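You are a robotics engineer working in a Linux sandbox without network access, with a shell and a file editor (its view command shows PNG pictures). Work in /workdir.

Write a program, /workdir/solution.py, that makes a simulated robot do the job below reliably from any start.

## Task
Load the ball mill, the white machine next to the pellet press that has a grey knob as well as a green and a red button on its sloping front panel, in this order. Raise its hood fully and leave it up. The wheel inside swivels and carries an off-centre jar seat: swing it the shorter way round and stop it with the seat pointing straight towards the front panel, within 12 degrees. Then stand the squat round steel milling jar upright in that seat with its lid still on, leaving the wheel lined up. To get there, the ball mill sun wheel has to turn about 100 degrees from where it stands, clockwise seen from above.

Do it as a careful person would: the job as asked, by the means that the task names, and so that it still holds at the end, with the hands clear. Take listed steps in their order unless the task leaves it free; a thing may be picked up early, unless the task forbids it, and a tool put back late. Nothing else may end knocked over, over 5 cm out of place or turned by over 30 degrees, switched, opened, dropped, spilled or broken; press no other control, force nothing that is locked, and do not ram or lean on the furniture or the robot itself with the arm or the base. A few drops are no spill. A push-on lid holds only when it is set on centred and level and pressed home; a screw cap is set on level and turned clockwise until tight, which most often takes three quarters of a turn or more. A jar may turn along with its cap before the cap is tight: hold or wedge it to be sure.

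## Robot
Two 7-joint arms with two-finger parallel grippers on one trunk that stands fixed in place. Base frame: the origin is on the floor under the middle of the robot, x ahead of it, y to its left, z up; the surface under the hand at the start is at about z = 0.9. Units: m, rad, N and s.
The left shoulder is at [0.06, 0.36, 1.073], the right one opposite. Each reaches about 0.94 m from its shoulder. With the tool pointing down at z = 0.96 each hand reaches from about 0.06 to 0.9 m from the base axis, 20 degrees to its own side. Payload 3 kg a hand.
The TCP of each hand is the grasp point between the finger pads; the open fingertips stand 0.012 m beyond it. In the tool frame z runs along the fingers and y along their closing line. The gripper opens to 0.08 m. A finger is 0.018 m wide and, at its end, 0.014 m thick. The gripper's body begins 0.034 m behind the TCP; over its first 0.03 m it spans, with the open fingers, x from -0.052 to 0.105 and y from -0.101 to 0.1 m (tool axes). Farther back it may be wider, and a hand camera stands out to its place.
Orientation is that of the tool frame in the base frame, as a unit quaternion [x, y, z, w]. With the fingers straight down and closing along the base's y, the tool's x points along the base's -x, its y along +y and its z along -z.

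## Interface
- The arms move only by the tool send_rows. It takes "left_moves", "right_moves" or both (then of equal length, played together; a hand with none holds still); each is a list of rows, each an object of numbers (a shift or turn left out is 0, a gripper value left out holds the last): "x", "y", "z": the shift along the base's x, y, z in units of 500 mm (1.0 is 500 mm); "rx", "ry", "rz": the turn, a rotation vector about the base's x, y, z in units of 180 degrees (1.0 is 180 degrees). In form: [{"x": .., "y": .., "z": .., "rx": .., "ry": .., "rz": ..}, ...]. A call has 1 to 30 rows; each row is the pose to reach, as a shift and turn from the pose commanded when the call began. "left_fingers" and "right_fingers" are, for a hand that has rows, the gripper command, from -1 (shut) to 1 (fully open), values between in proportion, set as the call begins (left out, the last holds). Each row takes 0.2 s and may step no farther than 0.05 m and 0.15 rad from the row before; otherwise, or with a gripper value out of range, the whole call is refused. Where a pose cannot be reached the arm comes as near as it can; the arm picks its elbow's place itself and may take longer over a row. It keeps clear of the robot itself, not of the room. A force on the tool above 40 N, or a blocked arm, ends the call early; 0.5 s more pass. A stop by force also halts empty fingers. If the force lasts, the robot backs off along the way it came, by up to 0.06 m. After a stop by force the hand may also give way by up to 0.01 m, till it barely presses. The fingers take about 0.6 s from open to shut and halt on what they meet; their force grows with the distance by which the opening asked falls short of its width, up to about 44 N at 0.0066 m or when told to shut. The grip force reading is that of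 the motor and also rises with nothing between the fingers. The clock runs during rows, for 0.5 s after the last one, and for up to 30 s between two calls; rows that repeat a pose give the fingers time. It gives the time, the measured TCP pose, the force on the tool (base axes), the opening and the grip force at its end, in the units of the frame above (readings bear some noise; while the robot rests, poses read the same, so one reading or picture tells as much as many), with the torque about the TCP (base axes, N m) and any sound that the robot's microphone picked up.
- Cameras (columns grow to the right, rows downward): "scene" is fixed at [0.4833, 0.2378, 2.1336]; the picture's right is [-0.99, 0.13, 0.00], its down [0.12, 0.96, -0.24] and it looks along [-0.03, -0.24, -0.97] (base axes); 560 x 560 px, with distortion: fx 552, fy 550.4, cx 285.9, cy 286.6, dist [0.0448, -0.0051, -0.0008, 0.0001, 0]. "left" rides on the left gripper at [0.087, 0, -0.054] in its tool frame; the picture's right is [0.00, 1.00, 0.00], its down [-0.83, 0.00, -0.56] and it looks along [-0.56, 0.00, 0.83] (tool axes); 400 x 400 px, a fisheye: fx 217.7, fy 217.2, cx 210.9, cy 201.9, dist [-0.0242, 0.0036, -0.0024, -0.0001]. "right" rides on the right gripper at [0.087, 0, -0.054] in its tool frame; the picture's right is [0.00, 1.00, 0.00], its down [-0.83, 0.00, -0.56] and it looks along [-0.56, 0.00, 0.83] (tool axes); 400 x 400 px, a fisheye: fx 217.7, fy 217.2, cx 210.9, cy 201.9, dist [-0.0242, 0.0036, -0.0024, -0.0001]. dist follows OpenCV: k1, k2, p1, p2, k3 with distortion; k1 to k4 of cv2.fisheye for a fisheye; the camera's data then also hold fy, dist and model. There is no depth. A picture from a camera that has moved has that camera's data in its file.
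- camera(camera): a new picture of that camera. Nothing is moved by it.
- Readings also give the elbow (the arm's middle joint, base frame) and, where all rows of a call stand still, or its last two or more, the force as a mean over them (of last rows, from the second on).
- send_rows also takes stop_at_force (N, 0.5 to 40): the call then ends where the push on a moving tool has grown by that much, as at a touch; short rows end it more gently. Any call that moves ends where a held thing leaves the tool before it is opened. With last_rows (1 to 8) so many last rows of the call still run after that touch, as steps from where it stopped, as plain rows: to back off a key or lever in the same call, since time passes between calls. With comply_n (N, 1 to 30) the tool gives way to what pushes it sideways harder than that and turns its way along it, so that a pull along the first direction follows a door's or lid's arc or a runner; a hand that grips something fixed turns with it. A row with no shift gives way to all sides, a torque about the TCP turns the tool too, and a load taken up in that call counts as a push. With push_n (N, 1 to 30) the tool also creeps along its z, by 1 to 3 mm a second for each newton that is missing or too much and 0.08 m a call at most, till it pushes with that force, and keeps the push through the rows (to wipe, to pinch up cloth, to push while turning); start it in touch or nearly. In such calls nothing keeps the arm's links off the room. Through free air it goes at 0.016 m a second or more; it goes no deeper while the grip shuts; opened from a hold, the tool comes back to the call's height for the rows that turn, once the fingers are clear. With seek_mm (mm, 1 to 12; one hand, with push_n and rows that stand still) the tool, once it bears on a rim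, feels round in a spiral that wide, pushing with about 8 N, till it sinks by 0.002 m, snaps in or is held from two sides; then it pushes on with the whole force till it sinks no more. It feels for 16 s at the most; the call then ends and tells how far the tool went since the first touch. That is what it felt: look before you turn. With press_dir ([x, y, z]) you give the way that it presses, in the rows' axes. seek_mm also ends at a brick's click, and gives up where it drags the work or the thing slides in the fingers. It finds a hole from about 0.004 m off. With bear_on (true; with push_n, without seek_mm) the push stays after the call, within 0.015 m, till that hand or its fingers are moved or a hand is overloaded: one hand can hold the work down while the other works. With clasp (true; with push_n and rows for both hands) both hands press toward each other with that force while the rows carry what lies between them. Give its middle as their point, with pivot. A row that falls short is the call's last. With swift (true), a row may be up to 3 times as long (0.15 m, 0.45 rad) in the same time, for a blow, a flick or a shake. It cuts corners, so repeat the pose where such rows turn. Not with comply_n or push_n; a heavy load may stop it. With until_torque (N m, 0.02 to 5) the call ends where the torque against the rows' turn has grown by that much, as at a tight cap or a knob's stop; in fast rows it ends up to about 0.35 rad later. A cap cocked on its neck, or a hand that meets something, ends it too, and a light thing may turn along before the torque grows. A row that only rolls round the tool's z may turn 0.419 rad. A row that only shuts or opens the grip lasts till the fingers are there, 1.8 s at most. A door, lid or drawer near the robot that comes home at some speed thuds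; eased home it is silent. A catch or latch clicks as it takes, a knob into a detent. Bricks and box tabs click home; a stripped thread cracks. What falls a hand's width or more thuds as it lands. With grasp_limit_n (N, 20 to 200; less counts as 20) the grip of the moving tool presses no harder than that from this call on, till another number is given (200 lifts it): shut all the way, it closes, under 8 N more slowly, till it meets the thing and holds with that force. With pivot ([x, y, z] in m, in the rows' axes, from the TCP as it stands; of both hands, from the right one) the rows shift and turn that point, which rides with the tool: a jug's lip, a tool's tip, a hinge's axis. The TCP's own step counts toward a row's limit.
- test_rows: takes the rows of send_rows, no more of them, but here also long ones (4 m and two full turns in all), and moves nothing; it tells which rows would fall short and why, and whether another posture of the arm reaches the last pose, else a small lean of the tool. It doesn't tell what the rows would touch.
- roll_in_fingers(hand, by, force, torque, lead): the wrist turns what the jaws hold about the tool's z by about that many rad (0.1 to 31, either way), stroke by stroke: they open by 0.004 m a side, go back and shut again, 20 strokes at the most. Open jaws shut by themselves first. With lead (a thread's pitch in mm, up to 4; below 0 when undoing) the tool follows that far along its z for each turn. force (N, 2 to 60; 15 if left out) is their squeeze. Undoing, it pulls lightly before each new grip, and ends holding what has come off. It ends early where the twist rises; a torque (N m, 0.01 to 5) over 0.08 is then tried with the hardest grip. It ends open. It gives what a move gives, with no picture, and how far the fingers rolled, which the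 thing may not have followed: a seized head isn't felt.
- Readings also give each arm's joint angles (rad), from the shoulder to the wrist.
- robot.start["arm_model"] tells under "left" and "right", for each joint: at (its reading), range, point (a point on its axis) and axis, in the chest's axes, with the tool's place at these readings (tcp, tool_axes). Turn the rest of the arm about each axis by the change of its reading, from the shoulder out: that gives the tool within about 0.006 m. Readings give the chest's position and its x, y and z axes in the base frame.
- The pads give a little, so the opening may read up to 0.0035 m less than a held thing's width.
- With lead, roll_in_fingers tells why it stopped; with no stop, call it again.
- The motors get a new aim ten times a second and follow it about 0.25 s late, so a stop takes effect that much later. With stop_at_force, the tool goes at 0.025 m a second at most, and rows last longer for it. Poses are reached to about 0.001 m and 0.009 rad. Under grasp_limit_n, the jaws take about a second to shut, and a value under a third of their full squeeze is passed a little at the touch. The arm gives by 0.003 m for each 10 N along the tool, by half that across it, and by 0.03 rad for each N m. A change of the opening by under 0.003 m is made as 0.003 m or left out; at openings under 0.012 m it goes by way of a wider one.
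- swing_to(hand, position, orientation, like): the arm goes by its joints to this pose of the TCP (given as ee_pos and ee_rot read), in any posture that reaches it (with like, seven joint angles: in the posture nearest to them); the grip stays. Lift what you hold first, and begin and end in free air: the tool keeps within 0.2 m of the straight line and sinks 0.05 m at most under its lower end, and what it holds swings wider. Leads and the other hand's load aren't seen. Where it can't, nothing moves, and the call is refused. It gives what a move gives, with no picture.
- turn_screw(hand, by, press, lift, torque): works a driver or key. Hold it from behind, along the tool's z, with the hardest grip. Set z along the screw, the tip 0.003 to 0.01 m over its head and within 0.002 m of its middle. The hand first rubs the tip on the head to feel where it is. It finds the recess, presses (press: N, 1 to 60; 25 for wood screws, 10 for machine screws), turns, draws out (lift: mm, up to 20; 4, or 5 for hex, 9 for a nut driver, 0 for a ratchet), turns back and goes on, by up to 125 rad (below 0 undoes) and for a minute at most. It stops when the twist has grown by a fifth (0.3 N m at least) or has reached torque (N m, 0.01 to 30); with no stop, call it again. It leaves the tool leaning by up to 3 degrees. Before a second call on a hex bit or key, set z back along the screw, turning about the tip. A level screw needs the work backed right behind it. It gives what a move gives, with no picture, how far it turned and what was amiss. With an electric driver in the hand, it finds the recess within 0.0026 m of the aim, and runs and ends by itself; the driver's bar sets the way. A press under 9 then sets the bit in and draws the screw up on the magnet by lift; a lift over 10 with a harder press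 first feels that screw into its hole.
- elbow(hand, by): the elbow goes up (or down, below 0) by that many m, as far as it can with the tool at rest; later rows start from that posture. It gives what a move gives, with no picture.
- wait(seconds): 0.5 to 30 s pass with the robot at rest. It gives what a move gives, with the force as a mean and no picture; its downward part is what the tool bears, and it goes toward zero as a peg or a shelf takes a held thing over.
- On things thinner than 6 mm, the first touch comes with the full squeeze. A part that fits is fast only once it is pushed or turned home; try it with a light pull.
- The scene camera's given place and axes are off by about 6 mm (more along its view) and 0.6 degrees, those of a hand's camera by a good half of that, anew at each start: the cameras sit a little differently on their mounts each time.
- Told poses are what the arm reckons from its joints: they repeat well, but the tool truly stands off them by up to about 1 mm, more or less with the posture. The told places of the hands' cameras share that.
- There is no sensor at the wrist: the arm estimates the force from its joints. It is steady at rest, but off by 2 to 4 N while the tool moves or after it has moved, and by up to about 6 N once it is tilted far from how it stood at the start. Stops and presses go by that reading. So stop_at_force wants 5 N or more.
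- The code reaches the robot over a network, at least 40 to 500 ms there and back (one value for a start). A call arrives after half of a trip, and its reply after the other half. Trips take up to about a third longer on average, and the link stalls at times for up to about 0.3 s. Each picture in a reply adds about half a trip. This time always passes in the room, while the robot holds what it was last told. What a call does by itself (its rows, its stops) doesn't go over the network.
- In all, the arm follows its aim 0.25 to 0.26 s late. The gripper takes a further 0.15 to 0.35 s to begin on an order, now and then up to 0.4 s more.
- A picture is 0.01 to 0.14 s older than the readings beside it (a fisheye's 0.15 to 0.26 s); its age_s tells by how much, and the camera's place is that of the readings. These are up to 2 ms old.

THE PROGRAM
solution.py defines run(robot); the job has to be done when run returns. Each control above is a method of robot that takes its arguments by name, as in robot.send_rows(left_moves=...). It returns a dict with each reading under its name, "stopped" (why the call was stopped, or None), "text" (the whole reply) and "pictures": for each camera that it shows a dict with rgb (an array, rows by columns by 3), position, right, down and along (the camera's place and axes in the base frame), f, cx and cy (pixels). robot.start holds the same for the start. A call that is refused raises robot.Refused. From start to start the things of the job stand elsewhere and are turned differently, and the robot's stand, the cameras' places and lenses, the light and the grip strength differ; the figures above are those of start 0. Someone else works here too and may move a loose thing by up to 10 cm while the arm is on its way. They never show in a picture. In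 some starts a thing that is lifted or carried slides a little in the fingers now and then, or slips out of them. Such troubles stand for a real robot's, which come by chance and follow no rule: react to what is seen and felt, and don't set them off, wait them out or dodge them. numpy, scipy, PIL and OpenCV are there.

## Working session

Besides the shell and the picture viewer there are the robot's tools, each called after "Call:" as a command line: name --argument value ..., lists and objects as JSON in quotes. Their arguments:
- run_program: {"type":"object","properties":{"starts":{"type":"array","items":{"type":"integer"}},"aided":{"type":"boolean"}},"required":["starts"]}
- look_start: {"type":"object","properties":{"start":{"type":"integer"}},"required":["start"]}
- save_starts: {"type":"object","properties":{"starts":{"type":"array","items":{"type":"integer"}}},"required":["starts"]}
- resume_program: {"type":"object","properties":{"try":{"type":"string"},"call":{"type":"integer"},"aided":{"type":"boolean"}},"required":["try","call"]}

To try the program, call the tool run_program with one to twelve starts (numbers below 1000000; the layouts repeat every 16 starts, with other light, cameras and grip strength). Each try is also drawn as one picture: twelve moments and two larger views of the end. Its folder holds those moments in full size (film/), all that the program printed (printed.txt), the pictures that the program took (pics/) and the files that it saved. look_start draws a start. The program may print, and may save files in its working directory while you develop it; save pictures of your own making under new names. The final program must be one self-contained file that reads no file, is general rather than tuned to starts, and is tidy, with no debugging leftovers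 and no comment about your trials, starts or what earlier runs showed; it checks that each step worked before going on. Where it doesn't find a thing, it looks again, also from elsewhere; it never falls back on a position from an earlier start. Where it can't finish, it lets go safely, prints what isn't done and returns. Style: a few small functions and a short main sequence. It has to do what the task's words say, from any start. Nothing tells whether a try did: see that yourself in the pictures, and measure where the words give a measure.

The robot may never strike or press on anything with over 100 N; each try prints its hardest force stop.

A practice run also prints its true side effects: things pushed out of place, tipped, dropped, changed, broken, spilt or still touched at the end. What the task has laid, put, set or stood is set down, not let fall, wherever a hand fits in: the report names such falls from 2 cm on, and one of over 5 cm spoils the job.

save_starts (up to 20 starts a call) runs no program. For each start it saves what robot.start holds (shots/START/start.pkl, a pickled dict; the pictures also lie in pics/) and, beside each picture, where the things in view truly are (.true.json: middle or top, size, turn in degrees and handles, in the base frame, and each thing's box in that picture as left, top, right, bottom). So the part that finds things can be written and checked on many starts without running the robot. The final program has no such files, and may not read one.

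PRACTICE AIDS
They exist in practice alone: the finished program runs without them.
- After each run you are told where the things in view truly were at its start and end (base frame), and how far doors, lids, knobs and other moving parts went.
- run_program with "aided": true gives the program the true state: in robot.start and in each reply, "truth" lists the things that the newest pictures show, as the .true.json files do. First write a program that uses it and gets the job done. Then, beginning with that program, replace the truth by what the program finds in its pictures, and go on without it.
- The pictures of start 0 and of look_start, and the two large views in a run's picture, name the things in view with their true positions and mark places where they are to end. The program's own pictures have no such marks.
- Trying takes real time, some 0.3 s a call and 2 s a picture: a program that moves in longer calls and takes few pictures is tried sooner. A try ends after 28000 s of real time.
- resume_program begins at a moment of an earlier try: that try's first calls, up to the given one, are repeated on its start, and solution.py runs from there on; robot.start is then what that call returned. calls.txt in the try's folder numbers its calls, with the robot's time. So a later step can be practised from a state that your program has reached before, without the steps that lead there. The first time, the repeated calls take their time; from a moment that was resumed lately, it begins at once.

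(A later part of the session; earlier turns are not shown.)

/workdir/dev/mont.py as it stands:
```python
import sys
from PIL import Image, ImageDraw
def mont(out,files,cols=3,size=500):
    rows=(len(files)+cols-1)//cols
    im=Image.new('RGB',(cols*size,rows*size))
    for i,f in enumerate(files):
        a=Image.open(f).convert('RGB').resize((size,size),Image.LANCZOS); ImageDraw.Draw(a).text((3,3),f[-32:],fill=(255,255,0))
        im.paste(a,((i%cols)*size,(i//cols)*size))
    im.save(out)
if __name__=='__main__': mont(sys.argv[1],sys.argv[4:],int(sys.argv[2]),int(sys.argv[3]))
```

```bash
cd /workdir && python3 dev/mont.py /tmp/m039.png 4 400 $(for s in 1008 1009 1010 1011 1012 1013 1014 1015; do ls runs/039_start$s/pics/*.png | tail -1; done) $(for s in 1008 1009 1010 1011 1012 1013 1014 1015; do ls runs/039_start$s/film/*.png | tail -1; done); md5sum solution.py runs/039_start1015/solution.py; wc -l solution.py; grep -nE "open\(|import |print\(|truth|pickle" solution.py; sed -n '1,/# -* arms/p' solution.py
```

```text
d56f331922eede237eec5bb0e1c16a4a  solution.py
d56f331922eede237eec5bb0e1c16a4a  runs/039_start1015/solution.py
778 solution.py
5:from contextlib import suppress
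6:from typing import NamedTuple
8:import cv2
9:import numpy as np
10:from scipy.optimize import least_squares
11:from scipy.spatial.transform import Rotation
774:        print('Done: the hood is up and the jar stands in the seat at the front.')
776:        print(f'Not done: {", ".join(to_do)} ({trouble}).')
"""Load the ball mill: raise its hood, line the wheel up, stand the milling jar in the seat.

Lengths are in metres and angles in degrees. Things are found by laying their outlines over the pictures.
"""
from contextlib import suppress
from typing import NamedTuple

import cv2
import numpy as np
from scipy.optimize import least_squares
from scipy.spatial.transform import Rotation

BENCH = 0.9
UP = np.array([0.0, 0.0, 1.0])

# The mill in its own frame: origin on the floor under the wheel's axis, x from the front panel to the hinge.
WHEEL_RADIUS, WHEEL_TOP = 0.14, 1.09
SEAT_OFFSET, SEAT_BORE, SEAT_RADIUS, SEAT_TOP = 0.07, 0.034, 0.044, 1.13
WEIGHT_OFFSET, WEIGHT_RADIUS, WEIGHT_TOP = 0.08, 0.035, 1.115
CHAMBER_FLOOR = (-0.177, 0.188, 0.177, 1.07)  # front, back, half width, height
HOOD_RIM, HOOD_TOP = (-0.188, 0.198, 0.187, 1.105), (-0.188, 0.198, 0.187, 1.2)
HINGE = np.array([0.208, 0.0, 1.105])
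HANDLE, HANDLE_WIDTH = np.array([-0.222, 0.0, 1.15]), 0.01
HOOD_STAYS, HOOD_BALANCED, HOOD_OPEN = 55, 74, 100
HOUSING = [(-0.205, 0.22, 0.2, 1.105), (-0.265, 0.22, 0.2, 1.045), (-0.285, 0.22, 0.2, 0.98)]

# The jar, measured from the middle of its foot.
JAR_RADIUS, MOUTH_RADIUS, LID_RADIUS = 0.032, 0.0265, 0.035
FOOT_BEVEL, MOUTH_HEIGHT, JAR_HEIGHT = 0.003, 0.053, 0.07

# The robot in tool axes. Balls (x, y, z, radius) stand for the hand, and for the wrist of a left arm.
FULL_OPENING, FINGERTIP = 0.08, 0.012
WRIST, ARM_LENGTH = np.array([0.088, 0.0, -0.207]), 0.71
HAND_BALLS = np.array([(0, y, z, 0.03) for y in np.linspace(-0.075, 0.075, 7) for z in (-0.062, -0.09)]
                      + [(0, 0.045, 0, 0.012), (0, -0.045, 0, 0.012), (-0.033, 0, -0.06, 0.02),
                         (-0.033, 0, -0.08, 0.02), (0.087, 0, -0.058, 0.025), (0, 0, -0.14, 0.047)])
WRIST_BALLS = np.array([(0.088, 0, -0.207, 0.06), (0.088, -0.075, -0.207, 0.06), (0.19, 0, -0.25, 0.065)])

BODY_GRIP = 0.0445  # height of the TCP over the jar's foot with the pads just under the lid
LID_GRIP = MOUTH_HEIGHT + FINGERTIP + 0.0015  # and with the fingertips just over the mouth
CARRY_HEIGHT = SEAT_TOP + BODY_GRIP + 0.025
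VIEW_HEIGHT = 1.2
NUDGES = 0.0022 * np.array([(0, 0, 0), (1, 0, 0), (-1, 0, 0), (0, 1, 0), (0, -1, 0)])


class Trouble(Exception):
    """The job cannot go on."""


# ---------------------------------------------------------------- geometry

def turn(axis, angle):
    return Rotation.from_euler(axis, angle, degrees=True).as_matrix()


def tool(yaw, pitch=90.0, roll=0.0):
    """Tool axes with the fingers `pitch` below level; with no roll the camera is on the robot's side."""
    return turn('z', yaw) @ turn('y', pitch - 90) @ turn('z', roll) @ np.diag([-1.0, 1.0, -1.0])


def dashes(points):
    """An outline is an array of short dashes, each a point on an edge and one just beside it."""
    return np.stack([points, points + 0.01 * np.gradient(points, axis=0, edge_order=2)], axis=1)


def circle(centre, radius, count=48, span=(0, 360)):
    a = np.radians(np.linspace(*span, count))
    return dashes(np.asarray(centre) + radius * np.stack([np.cos(a), np.sin(a), 0 * a], axis=1))


def rectangle(front, back, half, z):
    corners = np.array([[front, -half, z], [front, half, z], [back, half, z], [back, -half, z]])
    return np.vstack([dashes(np.linspace(corners[i - 1], corners[i], 26)[1:-1]) for i in range(4)])


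class Mill(NamedTuple):
    x: float
    y: float
    yaw: float
    wheel: float  # how far the seat points anticlockwise of the front panel

    def place(self, points):
        return np.asarray(points) @ turn('z', self.yaw).T + [self.x, self.y, 0]

    def local(self, points):
        return (np.asarray(points) - [self.x, self.y, 0]) @ turn('z', self.yaw)

    def on_wheel(self, points):
        return self.place(np.asarray(points) @ turn('z', self.wheel).T)

    def on_hood(self, points, angle):
        return self.place(HINGE + (np.asarray(points) - HINGE) @ turn('y', angle).T)

    def seat(self, z):
        return self.on_wheel([-SEAT_OFFSET, 0, z])

    def distance(self, points):
        """How far the points are from the housing."""
        p = self.local(points)
        return np.min([np.linalg.norm(p - np.clip(p, [front, -half, 0], [back, half, top]), axis=-1)
                       for front, back, half, top in HOUSING], axis=0)

    def over_wheel(self, points):
        return np.linalg.norm(self.local(points)[..., :2], axis=-1) < WHEEL_RADIUS

    def ground(self, point):
        """The point dropped onto what a jar would stand on there: the wheel or the bench."""
        return np.r_[point[:2], WHEEL_TOP if self.over_wheel(point) else BENCH]

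    def chamber_outline(self):
        return self.place(np.vstack([circle([0, 0, WHEEL_TOP], WHEEL_RADIUS, 72), rectangle(*CHAMBER_FLOOR)]))

    def seat_outline(self):
        return np.vstack([circle(self.seat(SEAT_TOP), radius) for radius in (SEAT_BORE, SEAT_RADIUS)])

    def outline(self):
        weight = circle(self.on_wheel([WEIGHT_OFFSET, 0, WEIGHT_TOP]), WEIGHT_RADIUS)
        return np.vstack([self.chamber_outline(), self.seat_outline(), weight])


def grid(centre, reach, step):
    """Points of a level square round `centre`."""
    a = np.arange(-reach, reach + step / 2, step)
    return centre + np.stack(np.meshgrid(a, a, [0.0]), axis=-1).reshape(-1, 3)


# ---------------------------------------------------------------- vision

def remount(picture, error):
    """The picture with its camera shifted and turned by `error` (six numbers, camera axes)."""
    axes = np.array([picture['right'], picture['down'], picture['along']])
    right, down, along = Rotation.from_rotvec(error[3:]).as_matrix() @ axes
    return dict(picture, position=picture['position'] + error[:3] @ axes, right=right, down=down, along=along)


def project(picture, points):
    """Pixels of base frame points, as column + 1j * row."""
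    q = (points - picture['position']) @ np.array([picture['right'], picture['down'], picture['along']]).T
    side, depth, k = q[..., 0] + 1j * q[..., 1], q[..., 2], picture['dist']
    if picture['model'] == 'fisheye':
        angle = np.arctan2(abs(side), depth)
        p = side / (abs(side) + 1e-12) * angle * np.polyval([*k[::-1], 1], angle ** 2)
    else:
        p = side / depth
        p = p * np.polyval([k[4], k[1], k[0], 1], abs(p) ** 2)
    return picture['f'] * p.real + picture['cx'] + 1j * (picture['fy'] * p.imag + picture['cy'])


def trace(picture, outline):
    """Pixels of an outline, its unit normals there, and which of them the camera can see."""
    ends = project(picture, outline)
    pixels, along = ends[..., 0], ends[..., 1] - ends[..., 0]
    height, width = picture['rgb'].shape[:2]
    seen = (pixels.real > 4) & (pixels.real < width - 5) & (pixels.imag > 4) & (pixels.imag < height - 5)
    if picture['model'] == 'fisheye':  # the lens's dark rim and the gripper's body hide the rest
        off = (pixels - picture['cx'] - 1j * picture['cy']) / picture['f']
        seen &= (abs(off) < 0.98) & (off.imag < 0.68 - 0.2 * off.real ** 2)
    return pixels, 1j * along / (abs(along) + 1e-12), seen


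def sample(image, pixels):
    return image[np.clip(np.rint(pixels.imag).astype(int), 0, image.shape[0] - 1),
                 np.clip(np.rint(pixels.real).astype(int), 0, image.shape[1] - 1)]


def agreement(picture, outlines):
    """For each outline, how much of it lies on edges that run its way: 1 for all, about 0 for none."""
    image = cv2.GaussianBlur(picture['rgb'].astype(np.float32), (0, 0), 1.0)
    slope = (cv2.Sobel(image, -1, 1, 0) + 1j * cv2.Sobel(image, -1, 0, 1)) / 8
    field = (slope ** 2).sum(2) / ((abs(slope) ** 2).sum(2) + 4)
    scores = []
    for start in range(0, len(outlines), 2000):
        pixels, normals, seen = trace(picture, np.asarray(outlines[start:start + 2000]))
        scores.append(((sample(field, pixels) / (normals ** 2 + 1e-12)).real * seen).mean(1))
    return np.concatenate(scores)


def best_match(picture, candidates, outline_of):
    scores = agreement(picture, [outline_of(candidate) for candidate in candidates])
    return candidates[scores.argmax()], scores.max()


def nearest_edges(picture, outline, reach):
    """The strongest edge within `reach` pixels of each dash, the dash's normal, and whether there is one."""
    pixels, normals, seen = trace(picture, outline)
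    image = cv2.GaussianBlur(picture['rgb'].astype(np.float32), (0, 0), 0.7)
    offsets = np.arange(-reach - 1, reach + 1.01, 0.25)
    profile = 0
    for aside in (-1.5j, 0, 1.5j):
        at = (pixels[:, None] + normals[:, None] * (offsets + aside)).astype(np.complex64)
        profile = profile + cv2.remap(image, at.real.copy(), at.imag.copy(), cv2.INTER_CUBIC) / 3
    contrast = np.linalg.norm(profile[:, 4:] - profile[:, :-4], axis=2)
    peak = contrast.argmax(1)
    found = seen & (peak > 0) & (peak < contrast.shape[1] - 1) & (contrast.max(1) > 4)
    return pixels + normals * offsets[peak + 2], normals, found


def refine(pictures, outline_of, guess, spread, calibrate=False):
    """Fit an outline's parameters, and if asked the camera's mounting error, to the pictures' edges."""
    count = len(guess)
    guess, spread = np.r_[guess, np.zeros(6)], np.r_[spread, [0.003] * 3, [0.005] * 3]
    free = count + 6 * calibrate

    def unpack(steps):
        values = guess + spread * np.r_[steps, np.zeros(len(guess) - free)]
        return values[:count], values[count:]

    def misfit(steps):
        values, error = unpack(steps)
        points = outline_of(values)[:, 0]
        return np.concatenate([((project(remount(picture, error), points) - at) / normals).real[found]
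                               for picture, (at, normals, found) in zip(pictures, edges)] + [0.3 * steps])

    steps = np.zeros(free)
    for reach in (8, 6, 4, 3, 2, 2):
        values, error = unpack(steps)
        edges = [nearest_edges(remount(picture, error), outline_of(values), reach) for picture in pictures]
        steps = least_squares(misfit, steps, loss='soft_l1', f_scale=0.5).x
    return unpack(steps)


def colours(picture, points):
    return sample(picture['rgb'], project(picture, points)).astype(float)


def spot_wheel(picture, mill):
    """The mill with its wheel turned as the brass counterweight opposite the seat shows, or None."""
    weight = grid(np.array([WEIGHT_OFFSET, 0, WEIGHT_TOP]), 0.03, 0.005)
    mills = [mill._replace(wheel=angle) for angle in range(-180, 180)]
    red, green, blue = colours(picture, np.array([m.on_wheel(weight) for m in mills])).transpose(2, 0, 1)
    brass = (np.minimum(red, green) > 1.5 * blue + 10).mean(1)
    return mills[brass.argmax()] if brass.max() > 0.4 else None


def spot_mill(picture):
    """Roughly where the mill stands, known by its wheel, or None."""
    rim = circle([0, 0, WHEEL_TOP], WHEEL_RADIUS)
    (x, y, _), score = best_match(picture, grid(np.array([0.65, 0.1, 0]), 0.35, 0.004), lambda spot: rim + spot)
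    mill, _ = best_match(picture, [Mill(x, y, yaw, 0) for yaw in range(-40, 41)], Mill.chamber_outline)
    return spot_wheel(picture, mill) if score > 0.55 else None


def measure_mill(pictures, mill):
    """The mill and the camera's mounting error that best fit the pictures, and how well the seat then agrees."""
    shifted = [mill._replace(x=x, y=y) for x, y, _ in grid(np.array([mill.x, mill.y, 0]), 0.036, 0.0015)]
    mill, _ = best_match(pictures[-1], shifted, Mill.chamber_outline)
    values, error = refine(pictures, lambda v: Mill(*v).chamber_outline(), mill, [0.01, 0.01, 3, 0], calibrate=True)
    pictures = [remount(picture, error) for picture in pictures]
    mill = spot_wheel(pictures[-1], Mill(*values)) or Mill(*values)
    mills = [mill._replace(wheel=mill.wheel + a) for a in range(-20, 21)]
    mill = mills[sum(agreement(picture, [m.outline() for m in mills]) for picture in pictures).argmax()]
    values, rest = refine(pictures, lambda v: Mill(*v).outline(), mill, [0.003, 0.003, 1, 3], calibrate=True)
    mill = Mill(*values)
    score = np.mean([agreement(remount(picture, rest), [mill.seat_outline()]) for picture in pictures])
    return mill, error + rest, score


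def spot_jar(picture, mill, near, reach, lidded=True):
    """The foot of the jar, known by its lid or its open mouth, level with `near` and within `reach`, or None."""
    top = circle(JAR_HEIGHT * UP, LID_RADIUS, 40) if lidded else circle(MOUTH_HEIGHT * UP, MOUTH_RADIUS, 40)
    spots = grid(near, reach, min(0.003, reach / 15))
    if mill.over_wheel(near):
        from_weight = np.linalg.norm(spots - mill.on_wheel([WEIGHT_OFFSET, 0, WHEEL_TOP]), axis=1)
        spots = spots[mill.over_wheel(spots) & (from_weight > WEIGHT_RADIUS + JAR_RADIUS / 2)]
    else:
        spots = spots[mill.distance(spots) > JAR_RADIUS / 2]
    if len(spots) == 0:
        return None
    rough, _ = best_match(picture, spots, lambda spot: top + spot)
    foot, score = best_match(picture, grid(rough, 0.002, 0.0005), lambda spot: top + spot)
    shift, _ = refine([picture], lambda xy: top + foot + [*xy, 0], [0, 0], [0.005, 0.005])
    return foot + [*shift, 0] if score > 0.66 else None


def spot_held_foot(picture, tcp, axes):
    """Where the foot of the held jar is from the TCP: it may have slid or swung between the pads."""
    facing = (-55, 55)
    shape = np.vstack([circle(JAR_HEIGHT * UP, LID_RADIUS), circle(MOUTH_HEIGHT * UP, LID_RADIUS, 24, facing),
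                       circle(FOOT_BEVEL * UP, JAR_RADIUS, 24, facing)])

    def held(points, forward, down, swing):
        return tcp + ([forward, 0, down] + ((points - BODY_GRIP * UP) * [1, -1, -1]) @ turn('y', swing).T) @ axes.T

    poses = np.array([(x, z, 0) for x in np.arange(-0.01, 0.0101, 0.001) for z in np.arange(-0.002, 0.0051, 0.001)])
    guess, _ = best_match(picture, poses, lambda pose: held(shape, *pose))
    pose, _ = refine([picture], lambda pose: held(shape, *pose), guess, [0.002, 0.002, 1.5])
    return held(np.zeros(3), *pose) - tcp


def spot_clutter(picture, near):
    """Where coloured things, such as the rack of tubes, stand round `near`."""
    points = grid(np.array([*near[:2], BENCH + 0.09]), 0.2, 0.008)
    rgb = colours(picture, points)
    return points[rgb.max(1) > 2 * rgb.min(1) + 25]


# ---------------------------------------------------------------- arms
```

View /tmp/m039.png

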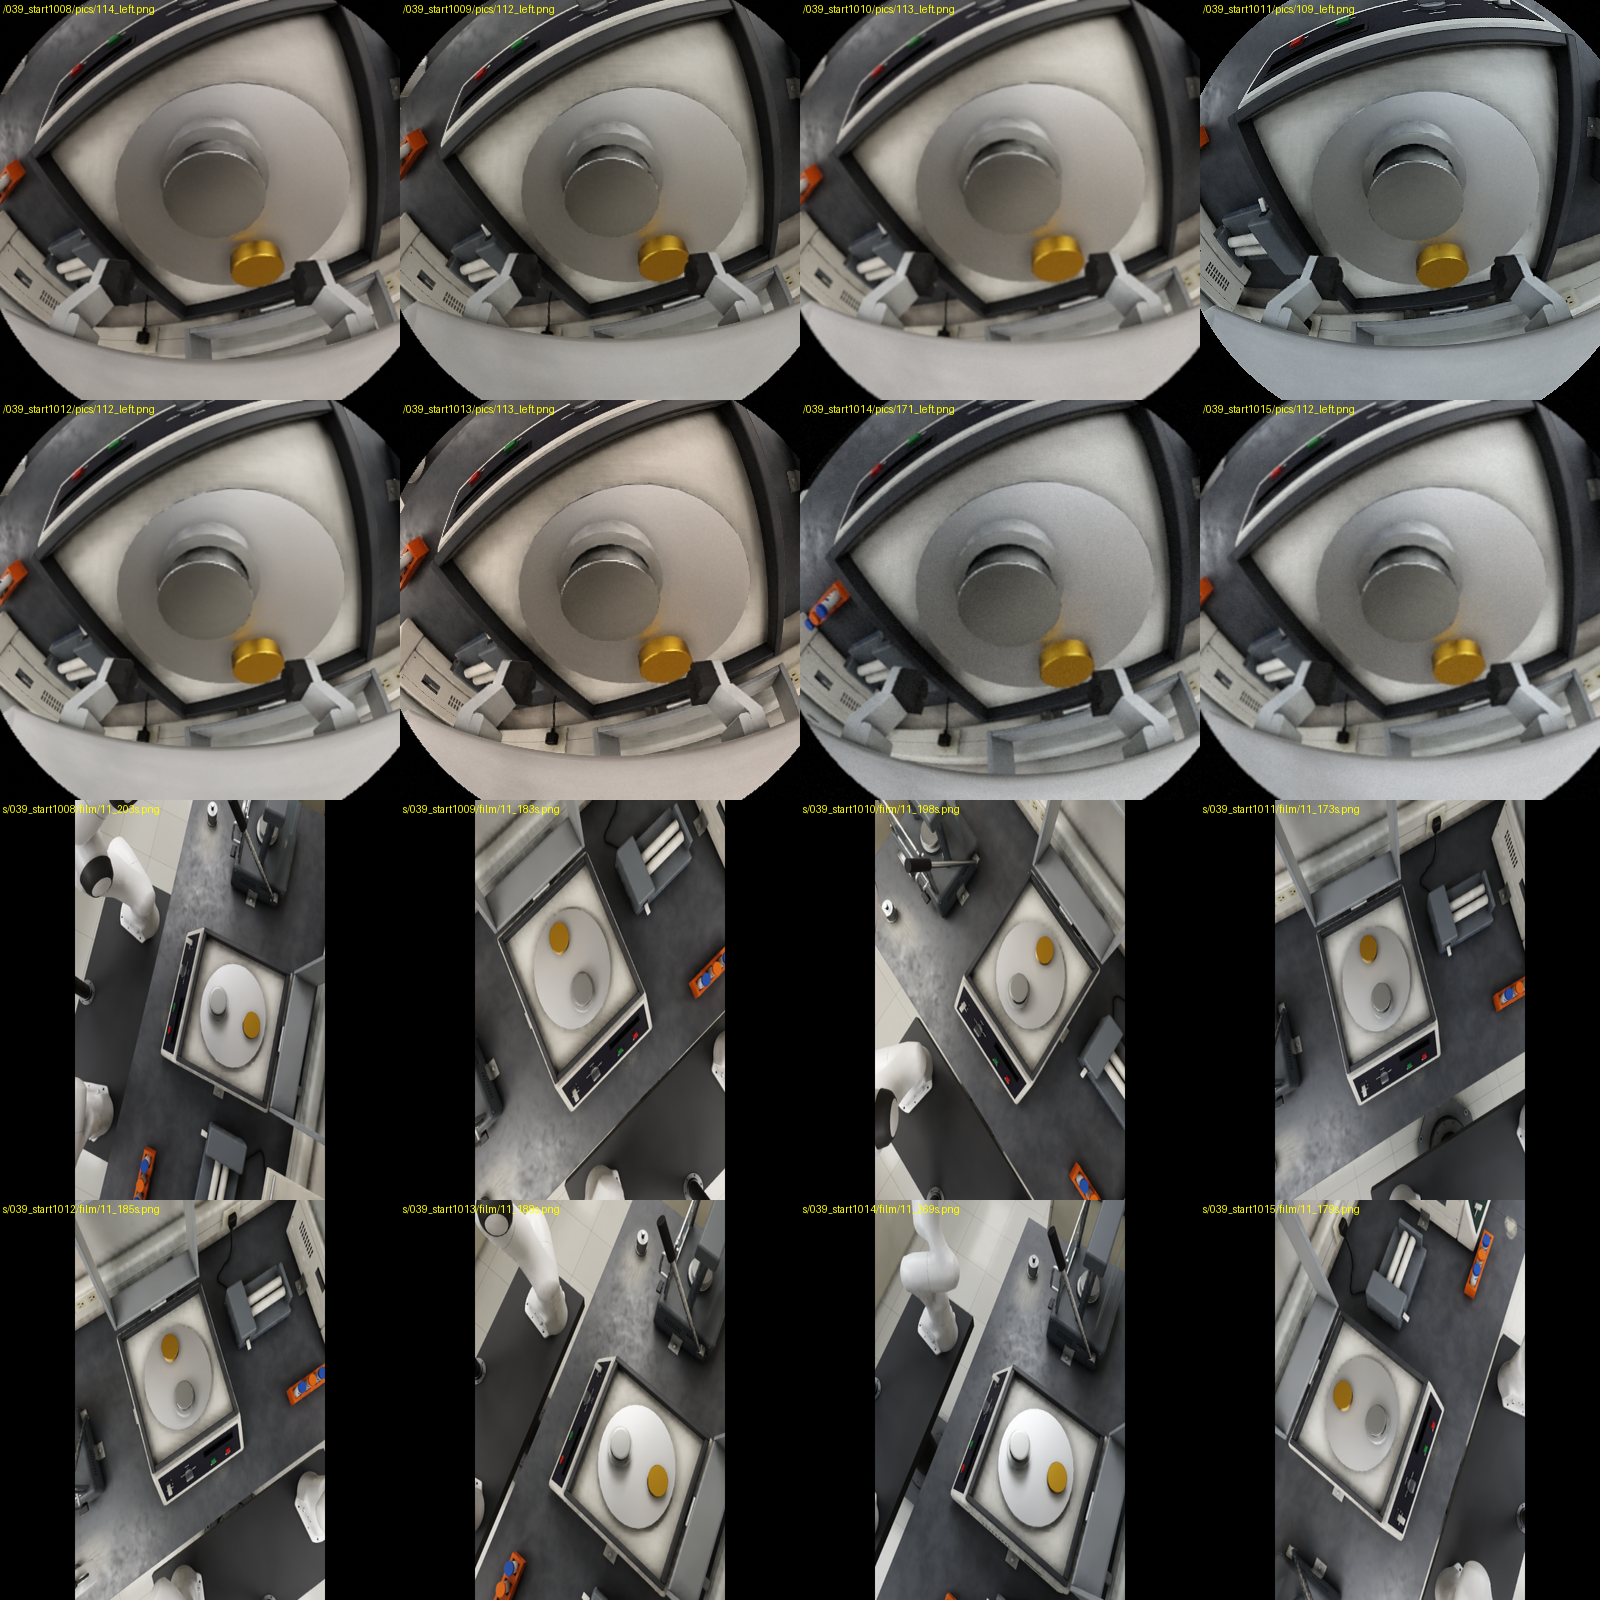

